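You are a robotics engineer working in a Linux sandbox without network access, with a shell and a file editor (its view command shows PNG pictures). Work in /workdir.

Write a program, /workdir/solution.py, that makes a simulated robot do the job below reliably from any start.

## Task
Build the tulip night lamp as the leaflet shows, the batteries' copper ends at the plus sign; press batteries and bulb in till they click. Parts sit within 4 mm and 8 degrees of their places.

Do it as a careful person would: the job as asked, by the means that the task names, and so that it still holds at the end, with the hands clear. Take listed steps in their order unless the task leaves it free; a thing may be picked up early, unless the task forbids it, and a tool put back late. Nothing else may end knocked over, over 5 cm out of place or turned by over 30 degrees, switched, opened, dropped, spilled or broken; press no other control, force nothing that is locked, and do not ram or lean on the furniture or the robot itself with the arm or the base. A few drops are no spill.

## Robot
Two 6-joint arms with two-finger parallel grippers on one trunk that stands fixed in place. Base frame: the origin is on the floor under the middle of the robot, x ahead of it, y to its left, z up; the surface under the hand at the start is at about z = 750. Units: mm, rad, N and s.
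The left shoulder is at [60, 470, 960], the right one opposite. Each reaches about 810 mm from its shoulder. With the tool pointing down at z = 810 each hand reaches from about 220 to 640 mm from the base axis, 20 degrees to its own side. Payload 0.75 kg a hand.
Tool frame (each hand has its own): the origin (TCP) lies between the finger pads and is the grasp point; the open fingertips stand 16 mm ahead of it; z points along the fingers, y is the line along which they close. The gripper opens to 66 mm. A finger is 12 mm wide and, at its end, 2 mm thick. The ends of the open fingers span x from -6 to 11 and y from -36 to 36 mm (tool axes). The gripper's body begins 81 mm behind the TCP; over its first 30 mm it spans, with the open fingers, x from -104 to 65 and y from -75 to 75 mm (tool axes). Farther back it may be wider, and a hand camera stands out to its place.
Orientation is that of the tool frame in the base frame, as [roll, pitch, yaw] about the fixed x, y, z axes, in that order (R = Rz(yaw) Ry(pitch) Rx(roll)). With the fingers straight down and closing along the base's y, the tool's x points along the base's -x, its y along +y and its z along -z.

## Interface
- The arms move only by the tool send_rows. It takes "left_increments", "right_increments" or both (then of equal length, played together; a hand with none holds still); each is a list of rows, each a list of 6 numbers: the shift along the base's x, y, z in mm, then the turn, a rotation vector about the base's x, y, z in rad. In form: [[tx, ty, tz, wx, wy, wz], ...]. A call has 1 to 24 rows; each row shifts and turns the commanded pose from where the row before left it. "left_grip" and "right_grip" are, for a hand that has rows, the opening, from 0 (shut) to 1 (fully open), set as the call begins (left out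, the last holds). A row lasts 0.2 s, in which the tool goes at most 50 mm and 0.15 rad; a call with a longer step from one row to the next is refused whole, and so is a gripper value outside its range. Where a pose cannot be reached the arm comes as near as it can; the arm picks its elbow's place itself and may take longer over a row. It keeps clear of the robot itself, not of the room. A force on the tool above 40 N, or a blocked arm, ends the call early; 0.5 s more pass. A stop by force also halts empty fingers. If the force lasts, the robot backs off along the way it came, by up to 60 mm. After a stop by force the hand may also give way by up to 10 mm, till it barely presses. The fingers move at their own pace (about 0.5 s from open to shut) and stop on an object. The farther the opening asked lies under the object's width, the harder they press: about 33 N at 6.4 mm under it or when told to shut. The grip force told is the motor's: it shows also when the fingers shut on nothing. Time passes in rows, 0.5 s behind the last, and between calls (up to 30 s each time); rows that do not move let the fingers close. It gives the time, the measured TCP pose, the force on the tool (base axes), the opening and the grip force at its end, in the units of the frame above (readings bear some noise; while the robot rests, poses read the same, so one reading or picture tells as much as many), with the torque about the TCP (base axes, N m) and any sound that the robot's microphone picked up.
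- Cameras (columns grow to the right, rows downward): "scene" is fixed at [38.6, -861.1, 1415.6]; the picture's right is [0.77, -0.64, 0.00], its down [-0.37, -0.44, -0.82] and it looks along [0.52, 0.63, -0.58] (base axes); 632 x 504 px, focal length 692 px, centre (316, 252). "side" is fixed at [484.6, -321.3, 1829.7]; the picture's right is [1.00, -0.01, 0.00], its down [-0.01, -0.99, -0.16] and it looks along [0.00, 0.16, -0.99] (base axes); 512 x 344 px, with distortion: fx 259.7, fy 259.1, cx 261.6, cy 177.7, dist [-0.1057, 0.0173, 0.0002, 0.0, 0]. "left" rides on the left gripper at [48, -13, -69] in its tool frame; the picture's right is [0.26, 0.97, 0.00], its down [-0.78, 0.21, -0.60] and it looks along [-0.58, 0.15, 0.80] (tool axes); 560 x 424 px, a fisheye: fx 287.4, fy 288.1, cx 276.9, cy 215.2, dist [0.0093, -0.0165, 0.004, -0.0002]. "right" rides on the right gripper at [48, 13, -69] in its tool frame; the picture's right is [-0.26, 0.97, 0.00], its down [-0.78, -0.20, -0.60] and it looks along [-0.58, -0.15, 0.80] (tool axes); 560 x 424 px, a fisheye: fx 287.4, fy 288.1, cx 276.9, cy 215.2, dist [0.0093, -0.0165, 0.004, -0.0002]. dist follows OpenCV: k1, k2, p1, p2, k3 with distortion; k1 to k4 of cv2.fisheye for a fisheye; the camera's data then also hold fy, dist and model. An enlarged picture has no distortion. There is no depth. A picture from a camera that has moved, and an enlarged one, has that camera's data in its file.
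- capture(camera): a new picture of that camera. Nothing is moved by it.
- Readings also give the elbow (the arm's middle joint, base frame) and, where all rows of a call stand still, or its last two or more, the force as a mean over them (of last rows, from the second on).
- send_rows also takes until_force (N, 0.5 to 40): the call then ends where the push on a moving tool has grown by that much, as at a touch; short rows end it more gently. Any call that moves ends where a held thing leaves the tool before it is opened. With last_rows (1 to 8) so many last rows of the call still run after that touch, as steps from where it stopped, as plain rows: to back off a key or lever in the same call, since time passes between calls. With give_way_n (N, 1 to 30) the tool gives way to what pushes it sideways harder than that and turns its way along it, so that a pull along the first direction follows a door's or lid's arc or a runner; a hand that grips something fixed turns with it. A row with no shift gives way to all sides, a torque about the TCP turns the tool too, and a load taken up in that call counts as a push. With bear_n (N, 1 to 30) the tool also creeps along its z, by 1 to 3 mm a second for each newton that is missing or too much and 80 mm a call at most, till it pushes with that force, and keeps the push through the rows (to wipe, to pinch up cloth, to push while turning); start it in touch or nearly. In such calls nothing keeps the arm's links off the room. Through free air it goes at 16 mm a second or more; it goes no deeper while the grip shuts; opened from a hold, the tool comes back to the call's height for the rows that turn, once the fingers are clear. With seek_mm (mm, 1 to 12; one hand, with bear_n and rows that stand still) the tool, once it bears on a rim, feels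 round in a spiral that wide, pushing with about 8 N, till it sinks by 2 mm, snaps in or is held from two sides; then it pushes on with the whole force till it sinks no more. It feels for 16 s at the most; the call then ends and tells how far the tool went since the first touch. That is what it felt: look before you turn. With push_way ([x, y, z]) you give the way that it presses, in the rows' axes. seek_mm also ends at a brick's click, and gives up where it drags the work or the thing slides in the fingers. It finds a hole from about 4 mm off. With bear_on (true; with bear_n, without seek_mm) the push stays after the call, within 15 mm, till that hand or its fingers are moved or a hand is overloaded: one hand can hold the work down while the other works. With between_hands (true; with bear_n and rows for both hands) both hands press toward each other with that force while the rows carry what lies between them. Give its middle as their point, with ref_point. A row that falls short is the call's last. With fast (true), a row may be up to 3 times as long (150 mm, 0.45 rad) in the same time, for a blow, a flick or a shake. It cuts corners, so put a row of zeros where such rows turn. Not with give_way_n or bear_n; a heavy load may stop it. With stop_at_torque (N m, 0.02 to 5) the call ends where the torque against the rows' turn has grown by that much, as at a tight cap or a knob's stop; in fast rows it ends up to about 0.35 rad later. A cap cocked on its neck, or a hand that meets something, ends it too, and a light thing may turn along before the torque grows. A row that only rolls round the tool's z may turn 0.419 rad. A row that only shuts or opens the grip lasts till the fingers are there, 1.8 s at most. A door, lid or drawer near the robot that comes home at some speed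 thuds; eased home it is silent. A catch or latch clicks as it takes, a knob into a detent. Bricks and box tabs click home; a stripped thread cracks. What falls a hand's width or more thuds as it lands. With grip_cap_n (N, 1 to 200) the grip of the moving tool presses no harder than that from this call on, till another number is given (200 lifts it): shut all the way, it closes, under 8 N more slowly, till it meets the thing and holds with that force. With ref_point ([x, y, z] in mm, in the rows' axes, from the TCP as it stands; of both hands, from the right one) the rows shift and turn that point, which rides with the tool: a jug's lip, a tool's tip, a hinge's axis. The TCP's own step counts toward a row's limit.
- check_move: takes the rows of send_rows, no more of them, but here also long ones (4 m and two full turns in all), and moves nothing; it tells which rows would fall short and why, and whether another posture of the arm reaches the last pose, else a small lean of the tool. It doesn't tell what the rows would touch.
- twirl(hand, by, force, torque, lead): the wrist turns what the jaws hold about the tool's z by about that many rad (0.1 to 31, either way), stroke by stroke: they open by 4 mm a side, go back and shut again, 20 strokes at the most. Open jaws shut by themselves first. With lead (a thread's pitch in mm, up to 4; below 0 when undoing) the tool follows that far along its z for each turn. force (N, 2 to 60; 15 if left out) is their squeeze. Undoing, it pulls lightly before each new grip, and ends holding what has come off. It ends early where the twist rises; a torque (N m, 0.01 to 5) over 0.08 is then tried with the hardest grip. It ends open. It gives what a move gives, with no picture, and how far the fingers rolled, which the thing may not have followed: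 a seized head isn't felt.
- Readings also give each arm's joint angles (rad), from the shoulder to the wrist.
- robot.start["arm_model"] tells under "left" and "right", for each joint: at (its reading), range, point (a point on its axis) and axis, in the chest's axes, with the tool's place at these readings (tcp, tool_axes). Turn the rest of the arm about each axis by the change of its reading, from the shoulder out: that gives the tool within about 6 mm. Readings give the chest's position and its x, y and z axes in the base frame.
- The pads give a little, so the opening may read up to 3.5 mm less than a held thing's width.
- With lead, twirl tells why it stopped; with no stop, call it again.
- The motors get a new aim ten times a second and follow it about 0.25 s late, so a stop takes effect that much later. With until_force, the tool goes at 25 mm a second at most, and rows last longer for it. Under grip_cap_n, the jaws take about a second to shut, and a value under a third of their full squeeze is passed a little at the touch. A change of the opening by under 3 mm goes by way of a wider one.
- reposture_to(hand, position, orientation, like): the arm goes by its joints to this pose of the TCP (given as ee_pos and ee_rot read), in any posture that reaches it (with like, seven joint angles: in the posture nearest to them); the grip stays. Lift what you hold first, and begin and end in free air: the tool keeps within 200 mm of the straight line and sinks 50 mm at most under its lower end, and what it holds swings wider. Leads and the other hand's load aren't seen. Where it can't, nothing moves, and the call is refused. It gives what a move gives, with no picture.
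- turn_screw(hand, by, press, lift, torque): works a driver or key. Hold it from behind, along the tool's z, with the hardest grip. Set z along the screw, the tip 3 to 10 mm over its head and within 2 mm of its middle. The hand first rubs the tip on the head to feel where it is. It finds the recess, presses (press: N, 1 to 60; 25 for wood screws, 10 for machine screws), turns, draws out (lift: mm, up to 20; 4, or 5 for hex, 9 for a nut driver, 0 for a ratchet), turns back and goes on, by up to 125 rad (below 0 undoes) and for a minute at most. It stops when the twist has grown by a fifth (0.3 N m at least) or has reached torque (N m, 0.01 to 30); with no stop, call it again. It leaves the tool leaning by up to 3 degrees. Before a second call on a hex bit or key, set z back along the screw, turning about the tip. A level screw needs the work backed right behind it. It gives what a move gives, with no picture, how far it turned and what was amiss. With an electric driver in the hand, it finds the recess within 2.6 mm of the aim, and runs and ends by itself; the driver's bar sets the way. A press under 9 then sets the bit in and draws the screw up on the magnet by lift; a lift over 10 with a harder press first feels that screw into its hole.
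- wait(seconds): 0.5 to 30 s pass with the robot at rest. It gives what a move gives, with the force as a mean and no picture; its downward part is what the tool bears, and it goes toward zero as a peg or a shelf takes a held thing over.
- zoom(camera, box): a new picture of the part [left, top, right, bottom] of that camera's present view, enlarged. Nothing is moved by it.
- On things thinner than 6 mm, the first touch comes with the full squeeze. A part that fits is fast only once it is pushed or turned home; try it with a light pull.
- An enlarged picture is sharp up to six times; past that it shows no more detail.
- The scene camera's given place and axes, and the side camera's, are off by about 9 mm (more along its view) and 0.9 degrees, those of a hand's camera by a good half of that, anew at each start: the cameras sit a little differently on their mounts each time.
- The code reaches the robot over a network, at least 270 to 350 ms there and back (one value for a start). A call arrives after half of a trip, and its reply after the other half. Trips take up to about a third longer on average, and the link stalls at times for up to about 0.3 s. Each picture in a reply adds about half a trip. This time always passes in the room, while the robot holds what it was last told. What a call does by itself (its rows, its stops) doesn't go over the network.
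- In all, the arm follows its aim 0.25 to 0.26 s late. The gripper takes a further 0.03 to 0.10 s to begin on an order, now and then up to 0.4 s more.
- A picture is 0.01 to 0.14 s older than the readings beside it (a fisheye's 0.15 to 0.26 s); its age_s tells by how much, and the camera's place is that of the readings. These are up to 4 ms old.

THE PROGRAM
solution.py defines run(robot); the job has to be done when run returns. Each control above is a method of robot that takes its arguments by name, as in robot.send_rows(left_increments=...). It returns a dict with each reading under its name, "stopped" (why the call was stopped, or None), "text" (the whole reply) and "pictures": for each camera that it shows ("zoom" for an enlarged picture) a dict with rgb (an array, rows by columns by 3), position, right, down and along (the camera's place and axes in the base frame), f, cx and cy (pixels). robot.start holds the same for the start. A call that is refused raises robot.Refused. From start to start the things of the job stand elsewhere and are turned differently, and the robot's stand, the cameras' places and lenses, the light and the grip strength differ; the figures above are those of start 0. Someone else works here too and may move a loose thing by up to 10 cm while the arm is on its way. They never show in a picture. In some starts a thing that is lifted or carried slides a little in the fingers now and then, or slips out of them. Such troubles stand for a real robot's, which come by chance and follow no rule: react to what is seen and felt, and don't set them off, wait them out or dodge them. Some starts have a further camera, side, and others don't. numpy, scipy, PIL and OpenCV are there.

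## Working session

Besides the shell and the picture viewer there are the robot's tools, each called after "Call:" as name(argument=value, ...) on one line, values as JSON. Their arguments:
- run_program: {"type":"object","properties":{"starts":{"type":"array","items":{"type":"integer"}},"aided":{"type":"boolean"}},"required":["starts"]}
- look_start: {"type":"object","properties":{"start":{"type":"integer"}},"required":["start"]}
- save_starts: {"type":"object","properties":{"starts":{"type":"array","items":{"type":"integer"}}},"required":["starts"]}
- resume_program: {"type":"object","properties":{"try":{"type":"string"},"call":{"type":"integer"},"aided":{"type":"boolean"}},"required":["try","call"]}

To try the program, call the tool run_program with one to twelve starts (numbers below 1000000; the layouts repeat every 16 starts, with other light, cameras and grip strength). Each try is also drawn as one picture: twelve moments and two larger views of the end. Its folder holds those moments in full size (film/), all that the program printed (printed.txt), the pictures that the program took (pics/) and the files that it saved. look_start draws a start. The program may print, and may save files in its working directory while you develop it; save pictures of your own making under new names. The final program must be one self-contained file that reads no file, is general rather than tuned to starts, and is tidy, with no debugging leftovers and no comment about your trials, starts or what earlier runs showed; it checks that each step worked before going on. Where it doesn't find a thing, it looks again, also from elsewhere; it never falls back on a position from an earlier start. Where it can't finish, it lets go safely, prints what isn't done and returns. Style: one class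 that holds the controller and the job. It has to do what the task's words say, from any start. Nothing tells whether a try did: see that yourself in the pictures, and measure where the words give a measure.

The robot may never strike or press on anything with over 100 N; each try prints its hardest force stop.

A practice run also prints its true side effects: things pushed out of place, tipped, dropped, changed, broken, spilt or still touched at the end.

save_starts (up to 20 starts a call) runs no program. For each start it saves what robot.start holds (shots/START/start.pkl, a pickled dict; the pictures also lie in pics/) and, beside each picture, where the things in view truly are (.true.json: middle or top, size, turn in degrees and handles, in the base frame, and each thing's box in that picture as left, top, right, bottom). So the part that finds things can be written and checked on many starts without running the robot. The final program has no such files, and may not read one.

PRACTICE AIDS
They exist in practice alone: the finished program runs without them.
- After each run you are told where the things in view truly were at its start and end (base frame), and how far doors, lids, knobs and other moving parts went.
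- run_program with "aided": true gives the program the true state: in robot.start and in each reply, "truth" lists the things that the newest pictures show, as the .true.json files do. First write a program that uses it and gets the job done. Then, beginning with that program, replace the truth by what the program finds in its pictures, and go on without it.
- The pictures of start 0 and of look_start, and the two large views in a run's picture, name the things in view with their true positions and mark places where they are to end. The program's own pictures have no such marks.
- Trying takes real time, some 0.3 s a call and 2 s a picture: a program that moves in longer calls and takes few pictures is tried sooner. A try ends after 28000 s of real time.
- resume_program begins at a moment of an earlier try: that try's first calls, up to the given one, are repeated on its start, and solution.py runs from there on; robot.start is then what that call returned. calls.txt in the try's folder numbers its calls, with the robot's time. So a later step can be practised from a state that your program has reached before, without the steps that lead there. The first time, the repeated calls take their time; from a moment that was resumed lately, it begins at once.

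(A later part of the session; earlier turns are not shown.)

```bash
cd /workdir && for d in runs/01[5-9]* runs/02[0-2]*; do if grep -q "install ring" $d/log.txt 2>/dev/null; then echo "== $d"; awk '/=== install ring/{p=1} p' $d/log.txt | grep -v "fit " | grep "plan\|picked\|0\. 0\. 0\. 0\. 0\. 0\.\|!\|seated\|checked\|lost" | cut -c1-150 | head -12; fi; done | head -150
```

```text
== runs/017_start11
[314 733s] plan ring [ 448.5 -310.3  751. ] right cost 0.1 final lean -0 gap 39
[322 754s]     mv r [0. 0. 0. 0. 0. 0.] -> [ 453.6 -311.3  769.4] F [-0.9 -0.9  2.2] gap 16.1
[323 756s]     mv r [0. 0. 0. 0. 0. 0.] -> [ 453.7 -311.2  769.2] F [ 0.7 -0.1  1.6] gap 39.3
[324 758s] picked False
[328 768s] plan ring [ 447.8 -311.2  750.7] right cost 0.1 final lean -0 gap 39
[336 785s]     mv r [0. 0. 0. 0. 0. 0.] -> [ 453.2 -310.7  770.1] F [2.6 1.7 7.3] gap 15.8
[337 787s]     mv r [0. 0. 0. 0. 0. 0.] -> [ 452.  -311.3  769. ] F [-1.8 -0.7  0.9] gap 39.2
[338 789s] picked False
[342 799s] plan ring [ 447.7 -309.8  750.6] right cost 0.1 final lean -0 gap 39
[349 816s]     mv r [0. 0. 0. 0. 0. 0.] -> [ 452.8 -310.   769.8] F [-2.4  0.6  4.9] gap 16.5
[350 817s]     mv r [0. 0. 0. 0. 0. 0.] -> [ 451.5 -310.7  768. ] F [-2.8 -0.8  1.7] gap 39.3
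[351 820s] picked False
== runs/018_start11
[314 730s] plan ring [ 448.6 -310.4  750.8] right cost 0.1 final lean -0 gap 39
[323 754s]     mv r [0. 0. 0. 0. 0. 0.] -> [ 452.9 -311.   768.3] F [0.8 0.1 4.8] gap 21.2
[324 756s] picked True
[338 786s] seated 22.33 2.61 False
[353 824s] seated 9.61 0.83 False
[366 855s] seated 18.03 7.66 False
    if self.pick(thing, plan) and self.place(thing, plan, anchor if plan.final else None) and plan.final:
== runs/019_start11
[314 731s] plan ring [ 448.7 -310.3  751. ] right cost 0.1 final lean -0 gap 39
[323 754s]     mv r [0. 0. 0. 0. 0. 0.] -> [ 453.9 -310.8  768.2] F [1.6 0.1 5.7] gap 23.2
[324 757s] picked True
[340 789s] seated 1.95 1.07 False
[341 796s]   ! right None thud F [ 0.1 -0.3  0.8]
[341 796s]     mv r [0. 0. 0. 0. 0. 0.] -> [ 325.9 -245.8  943.8] F [ 0.1 -0.3  0.8] gap 39.4
[343 798s] checked False 0.55 0.26
== runs/020_start11
[314 730s] plan ring [ 448.7 -310.5  750.8] right cost 0.1 final lean -0 gap 39
[330 763s]   ! right stopped in row 3 (right hand): the held thing left the tool; the commanded pose is now the None F [2.5 0.8 1.4]
[332 767s]   ! right stopped in row 3 (right hand): the held thing left the tool; the commanded pose is now the None F [-1.2 -0.6 -0.3]
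[336 775s]     mv r [0. 0. 0. 0. 0. 0.] -> [ 452.7 -310.3  767.9] F [ 1.9  0.8 -0.6] gap 25.9
[337 777s] picked True
[352 806s] seated 0.36 0.69 False
[353 812s]     mv r [0. 0. 0. 0. 0. 0.] -> [ 326.4 -245.4  945.7] F [-3.7 -0.4 10.9] gap 38.5
[355 814s] checked True 0.99 2.1
== runs/021_start19
[350 869s] plan ring [506.3 -27.  751.8] right cost 1.6 final lean 30 gap 39
[358 890s]     mv r [0. 0. 0. 0. 0. 0.] -> [503.6 -32.9 770.5] F [1.6 1.3 1.3] gap 22.3
[359 892s] picked True
[374 918s] seated True 2.45 2.67 False
[375 925s]     mv r [0. 0. 0. 0. 0. 0.] -> [ 312.4 -199.5  949.1] F [0.2 1.3 2.7] gap 38.4
[377 927s] checked True 2.06 12.14
[381 940s] plan ring [ 313.4 -198.4  928.3] right cost 0.0 final lean -0 gap 39
[388 956s]   ! right stopped in row 3 (right hand): the held thing left the tool; the commanded pose is now the None F [-0.4 -1.2  0.4]
[388 956s]     mv r [0. 0. 0. 0. 0. 0.] -> [ 313.2 -198.3  948.9] F [-0.4 -1.2  0.4] gap 36.3
[389 958s]     mv r [0. 0. 0. 0. 0. 0.] -> [ 313.2 -198.3  948.9] F [0.5 0.3 0.7] gap 39.4
[390 960s] picked False
[394 970s] plan ring [ 313.4 -198.3  928.4] right cost 0.0 final lean 15 gap 39
== runs/021_start20
[437 1122s] plan ring [ 497.4 -152.4  752.6] right cost 0.6 final lean 15 gap 39
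[439 1128s] picked False
[448 1152s] plan ring [ 568.1 -168.5  752.8] right cost 1.0 final lean 15 gap 39
[456 1172s]     mv r [0. 0. 0. 0. 0. 0.] -> [ 569.2 -169.2  771.9] F [-1.9 -0.8  3.1] gap 26.0
[457 1174s] picked True
[474 1206s] seated True 1.39 2.11 False
[475 1211s]     mv r [0. 0. 0. 0. 0. 0.] -> [ 303.7 -134.6  945.3] F [0.3 0.9 2. ] gap 38.7
[477 1213s] checked True 0.73 0.9
== runs/021_start25
[363 909s] plan ring [417.  -65.1 752.1] right cost 0.6 final lean 15 gap 39
[371 929s]     mv r [0. 0. 0. 0. 0. 0.] -> [417.1 -67.8 771.5] F [-2.9 -2.4  1.5] gap 26.0
[372 931s] picked True
[388 964s] seated True 2.3 0.83 False
[389 969s]     mv r [0. 0. 0. 0. 0. 0.] -> [ 295.6 -168.8  946.3] F [-1.  -1.4  0.3] gap 39.2
[391 971s] checked True 1.53 2.3
== runs/021_start26
[361 888s] plan ring [366.8 143.2 748.7] left cost 6.2 via [424.8   2.5 758. ] lean 15 gap 49
[370 912s]     mv l [0. 0. 0. 0. 0. 0.] -> [372.5 138.3 770.4] F [-1.1  0.4  1.1] gap 35.8
[371 914s] picked True
[393 972s]     mv l [0. 0. 0. 0. 0. 0.] -> [435.5 150.9 767.6] F [-0.8  1.   0.4] gap 59.8
[402 996s] plan ring [364.8 144.2 751.9] left cost 6.8 via [420.4   5.1 758. ] lean 15 gap 39
[410 1012s]     mv l [0. 0. 0. 0. 0. 0.] -> [362.1 147.3 770.8] F [-2.6  3.1  3.2] gap 26.1
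[411 1014s] picked True
[433 1070s]     mv l [0. 0. 0. 0. 0. 0.] -> [427.3 157.4 768.2] F [-1.1  0.9  1.1] gap 50.0
[442 1095s] plan ring [367.3 145.  752. ] left cost 7.0 via [424.8   2.5 758. ] lean 30 gap 49
[448 1109s]     mv l [0. 0. 0. 0. 0. 0.] -> [371.  138.6 770.6] F [-2.8  2.9  1.9] gap 35.9
[449 1111s] picked True
[468 1166s]     mv l [0. 0. 0. 0. 0. 0.] -> [430.5 149.5 768.8] F [-0.6  1.6  0. ] gap 59.7
```

```bash
cd /workdir && for s in 51 59 53 63; do echo "== $s"; awk '/#### variant [AB]/{p=1} /#### variant [CDE]/{p=0} /=== install/{p=0} p' runs/024_start$s/log.txt | grep -v "fit detect\|fit find\|fit track dome" | grep -A2 -B1 "left the tool" | cut -c1-150 | sed 's/stopped in row/row/; s/(right hand): the held thing//; s/the commanded pose is now the//' | head -64; done
```

```text
== 51
[85 240s]     mv r [ 1.2  0.4 -6.2  0.   0.   0. ] -> [505.6 -36.  771.3] F [-2.3 -1.7  2.1] gap 39.0 g0.0
[86 242s]   ! right row 6  left the tool;  None F [1.3 0.  0.3]
[86 242s]     mv r [0. 0. 0. 0. 0. 0.] -> [504.5 -36.  769.3] F [1.3 0.  0.3] gap 23.9 g2.1
[87 244s]     mv r [0. 0. 0. 0. 0. 0.] -> [504.6 -36.  769.2] F [-0.3  0.9  0. ] gap 23.9 g2.2
--
[103 280s]     mv r [ 2.2  1.5 47.9  0.9 -1.7 -0. ] -> [ 534.  -325.6  951.3] F [-0.2  0.1 -5.7] gap 24.4 g3.9
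[104 282s]   ! right row 4  left the tool;  None F [-5.2 -1.7 -1.4]
[104 282s]     mv r [ -1.7  -5.9 -20.   -0.6  -8.2  -1.1] -> [ 536.7 -332.2  962.6] F [-5.2 -1.7 -1.4] gap 23.8 g2.4
[104 282s] lost ring [ 541.7 -327.5  894.6]
--
[120 322s]     mv r [ 0.4 -0.3 -7.7  0.   0.   0. ] -> [ 512.5 -445.8  770.1] F [0.1 0.8 2. ] gap 39.3 g0.1
[121 325s]   ! right row 6  left the tool;  None F [ 5.6 -0.6  3. ]
[121 325s]     mv r [0. 0. 0. 0. 0. 0.] -> [ 512.  -445.8  769.4] F [ 5.6 -0.6  3. ] gap 24.2 g2.5
[122 327s]     mv r [0. 0. 0. 0. 0. 0.] -> [ 512.  -445.8  769.3] F [ 4.4 -0.5  2.5] gap 24.2 g2.8
--
[166 424s]     mv r [ 0.3 -0.6 -7.8  0.   0.   0. ] -> [465.9 -57.4 768.3] F [-1.5 -2.3  4. ] gap 39.4 g0.0
[167 426s]   ! right row 5  left the tool;  None F [4.9 3.9 4.5]
[167 426s]     mv r [0. 0. 0. 0. 0. 0.] -> [466.9 -56.6 768.4] F [4.9 3.9 4.5] gap 27.4 g0.6
[168 428s]   ! right row 3  left the tool;  None F [2.8 2.9 1. ]
[168 428s]     mv r [0. 0. 0. 0. 0. 0.] -> [466.5 -56.4 768.6] F [2.8 2.9 1. ] gap 25.0 g2.0
[169 429s]   ! right row 2  left the tool;  None F [2.5 1.7 0.4]
[169 429s]     mv r [ 2.9  1.9 56.3  0.6 -0.9 -0. ] -> [466.8 -55.9 768.7] F [2.5 1.7 0.4] gap 35.9 g0.0
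[169 429s] lost ring [466.8 -59.3 750.1]
--
[184 462s]     mv r [ 0.   0.2 -7.8  0.   0.   0. ] -> [466.6 -57.  770.5] F [2.5 1.9 1.2] gap 39.6 g0.0
[185 465s]   ! right row 6  left the tool;  None F [1.7 2.1 0.8]
[185 465s]     mv r [0. 0. 0. 0. 0. 0.] -> [466.3 -57.3 768.6] F [1.7 2.1 0.8] gap 23.7 g5.2
[186 466s]   ! right row 2  left the tool;  None F [3.2 2.9 2.2]
[186 466s]     mv r [0. 0. 0. 0. 0. 0.] -> [466.5 -57.  768.5] F [3.2 2.9 2.2] gap 23.9 g4.2
[187 467s]   ! right row 2  left the tool;  None F [3.  2.5 0.1]
[187 467s]     mv r [ 2.9  1.9 56.3  0.6 -0.9 -0. ] -> [465.3 -56.7 768.6] F [3.  2.5 0.1] gap 22.8 g2.6
[187 467s] lost ring [465.3 -59.2 750.1]
--
[202 499s]     mv r [ 1.1  1.1 -4.5  0.   0.   0. ] -> [462.2 -61.9 769. ] F [-5.5 -6.2  1.3] gap 39.6 g0.0
[203 502s]   ! right row 3  left the tool;  None F [1.6 2.1 0.2]
[203 502s]     mv r [0. 0. 0. 0. 0. 0.] -> [463.9 -59.5 769.6] F [1.6 2.1 0.2] gap 24.5 g6.4
[204 504s]     mv r [0. 0. 0. 0. 0. 0.] -> [463.3 -60.7 769.7] F [0.2 0.5 0.4] gap 23.0 g4.4
--
[207 513s]     mv r [  75.6 -269.   125.1  -36.3    3.4  177.6] -> [ 517.1 -174.4  995.8] F [-2.6 -1.4 -2.6] gap 22.6 g4.3
[208 516s]   ! right row 13  left the tool; the commanded pose is now th thud, thud F [8.7 4.1 3.4]
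[208 516s]     mv r [  75.6 -269.   125.1  -36.3    3.4  177.6] -> [ 539.1 -267.2 1006.6] F [8.7 4.1 3.4] gap 22.6 g0.0
[208 516s] lost ring [ 540.3 -267.   751.4]
--
[233 567s]     mv r [ 0.5  0.6 -8.4  0.   0.   0. ] -> [ 528.2 -133.7  769. ] F [-4.7 -3.3  4.5] gap 38.8 g0.0
[234 570s]   ! right row 6  left the tool;  None F [-2.8 -1.5  0.1]
[234 570s]     mv r [0. 0. 0. 0. 0. 0.] -> [ 530.3 -133.2  768.8] F [-2.8 -1.5  0.1] gap 24.5 g7.1
[235 572s]   ! right row 2  left the tool;  None F [-0.5  0.1 -0.1]
[235 572s]     mv r [0. 0. 0. 0. 0. 0.] -> [ 530.4 -133.3  768.9] F [-0.5  0.1 -0.1] gap 24.5 g6.5
[236 573s]   ! right row 3  left the tool;  None F [-1.4 -0.3 -0.3]
[236 573s]     mv r [ 3.1  1.4 56.2  0.4 -1.  -0. ] -> [ 530.5 -133.5  768.9] F [-1.4 -0.3 -0.3] gap 23.9 g5.4
[236 573s] lost ring [ 531.2 -130.1  750.1]
== 59
[206 490s]     mv l [ 0.  -1.1 -9.   0.   0.   0. ] -> [322.6  -3.2 776.7] F [-0.3  0.9  4.7] gap 32.9 g0.0
[207 492s]   ! left row 6 (left hand): the held thing left the tool;   None F [-0.2 -0.1 -0.1]
[207 492s]     mv l [0. 0. 0. 0. 0. 0.] -> [323.7  -3.2 776.4] F [-0.2 -0.1 -0.1] gap 24.4 g1.5
[208 494s]     mv l [0. 0. 0. 0. 0. 0.] -> [323.7  -3.3 776.5] F [-0.5  0.1 -0.1] gap 23.8 g2.0
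--
[239 575s]     mv r [-0.8  0.6 -9.7  0.   0.   0. ] -> [318.4   6.5 778.6] F [0.9 1.5 2.6] gap 38.5 g0.1
[240 578s]   ! right row 5  left the tool;  None F [ 0.2  0.1 -0.4]
[240 578s]     mv r [0. 0. 0. 0. 0. 0.] -> [318.5   5.9 778.1] F [ 0.2  0.1 -0.4] gap 27.6 g0.1
[241 580s]     mv r [0. 0. 0. 0. 0. 0.] -> [318.3   6.3 778.2] F [ 0.  -0.6  0.1] gap 24.7 g1.7
--
[282 670s]     mv r [-0.4  0.1 -9.1  0.   0.   0. ] -> [319.2  -7.5 779.2] F [1.1 1.9 2.5] gap 32.5 g0.0
[283 672s]   ! right row 5  left the tool;  None F [ 0.2 -0.5 -0.2]
[283 672s]     mv r [0. 0. 0. 0. 0. 0.] -> [318.8  -7.6 778.2] F [ 0.2 -0.5 -0.2] gap 23.9 g0.0
[284 674s]     mv r [0. 0. 0. 0. 0. 0.] -> [318.8  -7.5 778.2] F [-0.6  0.4 -0.4] gap 24.4 g1.7
--
[324 770s]     mv r [ 0.5  0.5 -9.3  0.   0.   0. ] -> [310.5   0.6 778.1] F [0.5 0.  1.9] gap 39.4 g0.0
[325 773s]   ! right row 6  left the tool;  None F [ 0.2 -0.6  0.5]
[325 773s]     mv r [0. 0. 0. 0. 0. 0.] -> [310.6   0.  777.4] F [ 0.2 -0.6  0.5] gap 23.8 g4.0
[326 775s]     mv r [0. 0. 0. 0. 0. 0.] -> [310.    0.4 777.6] F [-0.5  1.3 -0.1] gap 23.0 g5.4
--
[344 829s]     mv r [ 0.1 -0.2 -8.5  0.   0.   0. ] -> [311.9   0.2 778. ] F [0.3 1.3 1.9] gap 39.3 g0.1
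[345 832s]   ! right row 5  left the tool;  None F [0.5 0.3 0.2]
[345 832s]     mv r [0. 0. 0. 0. 0. 0.] -> [311.7  -0.2 777.3] F [0.5 0.3 0.2] gap 24.3 g4.8
[346 833s]   ! right row 1  left the tool;  None F [-0.2 -0.4  0.6]
[346 833s]     mv r [0. 0. 0. 0. 0. 0.] -> [311.8  -0.3 777.3] F [-0.2 -0.4  0.6] gap 24.4 g6.3
[347 834s]   ! right row 2  left the tool;  None F [ 0.5 -0.6  0.2]
[347 834s]     mv r [ 2.1  2.5 55.4  0.8 -0.6 -0.1] -> [312.   -0.4 777.3] F [ 0.5 -0.6  0.2] gap 23.4 g3.4
[347 834s] lost ring [306.5  -1.2 751.1]
--
[361 870s]     mv r [ 0.3 -0.3 -1.3  0.   0.   0. ] -> [302.4  -3.9 777.5] F [0.5 0.5 2.4] gap 38.7 g0.0
[362 873s]   ! right row 6  left the tool;  None F [ 0.7 -0.1  0.7]
[362 873s]     mv r [0. 0. 0. 0. 0. 0.] -> [302.7  -4.3 776.7] F [ 0.7 -0.1  0.7] gap 24.0 g4.2
[363 876s]     mv r [0. 0. 0. 0. 0. 0.] -> [302.8  -4.  776.8] F [1.1 1.1 3.4] gap 37.5 g0.1
== 53
[120 313s]     mv r [-0.1 -1.1 -9.2  0.   0.   0. ] -> [ 289.1 -286.4  768.6] F [0.7 0.7 2.5] gap 38.9 g0.1
[121 316s]   ! right row 5  left the tool;  None F [0.2 0.3 1. ]
[121 316s]     mv r [0. 0. 0. 0. 0. 0.] -> [ 288.1 -287.   767.3] F [0.2 0.3 1. ] gap 25.4 g4.4
[122 319s]     mv r [0. 0. 0. 0. 0. 0.] -> [ 288.2 -287.6  767.3] F [-0.7 -1.  -0.7] gap 24.2 g4.6
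--
[139 363s]     mv r [0. 0. 0. 0. 0. 0.] -> [ 283.5 -287.4  766.5] F [1.8 0.  4.1] gap 24.6 g3.0
[140 365s]   ! right row 6  left the tool;  None F [0.8 1.2 3. ]
[140 365s]     mv r [ 4.9  6.1 53.9  1.3 -1.  -0.1] -> [ 283.9 -285.3  795.1] F [0.8 1.2 3. ] gap 24.3 g1.7
[140 365s] lost ring [ 282.  -291.8  750.1]
--
[154 405s]     mv r [ 0.2 -0.5 -7.9  0.   0.   0. ] -> [ 281.6 -292.1  767.4] F [1.4 1.4 3.3] gap 38.9 g0.1
[155 407s]   ! right row 6  left the tool;  None F [0.9 0.6 0.2]
[155 407s]     mv r [0. 0. 0. 0. 0. 0.] -> [ 280.9 -291.8  766.4] F [0.9 0.6 0.2] gap 25.4 g4.4
[156 410s]     mv r [0. 0. 0. 0. 0. 0.] -> [ 281.  -292.2  766.4] F [ 1.3 -0.6  1.9] gap 25.8 g6.3
--
[198 514s]     mv r [-0.1 -0.  -5.5  0.   0.   0. ] -> [ 472.3 -572.1  937.3] F [ 1.8 -0.6  3.6] gap 22.7 g3.9
[199 516s]   ! right row 2  left the tool;  thud F [ 1.7 -0.3  0.4]
[199 516s]     mv r [-0.3 -0.4 -5.6  0.   0.   0. ] -> [ 472.8 -572.1  932.5] F [ 1.7 -0.3  0.4] gap 22.6 g0.1
[199 516s] lost ring [ 463.4 -571.6  898.2]
== 63
[99 274s]     mv r [-0.3  0.2 -5.2  0.   0.   0. ] -> [ 375.5 -505.6  931.8] F [ 0.  -0.7  5.3] gap 23.4 g2.1
[100 275s]   ! right row 2  left the tool;  thud F [1.9 0.7 0.4]
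[100 275s]     mv r [-0.   0.4 -5.1  0.   0.   0. ] -> [ 374.3 -505.7  924.8] F [1.9 0.7 0.4] gap 22.9 g0.0
[100 275s] lost ring [ 375.4 -506.4  902.2]
```

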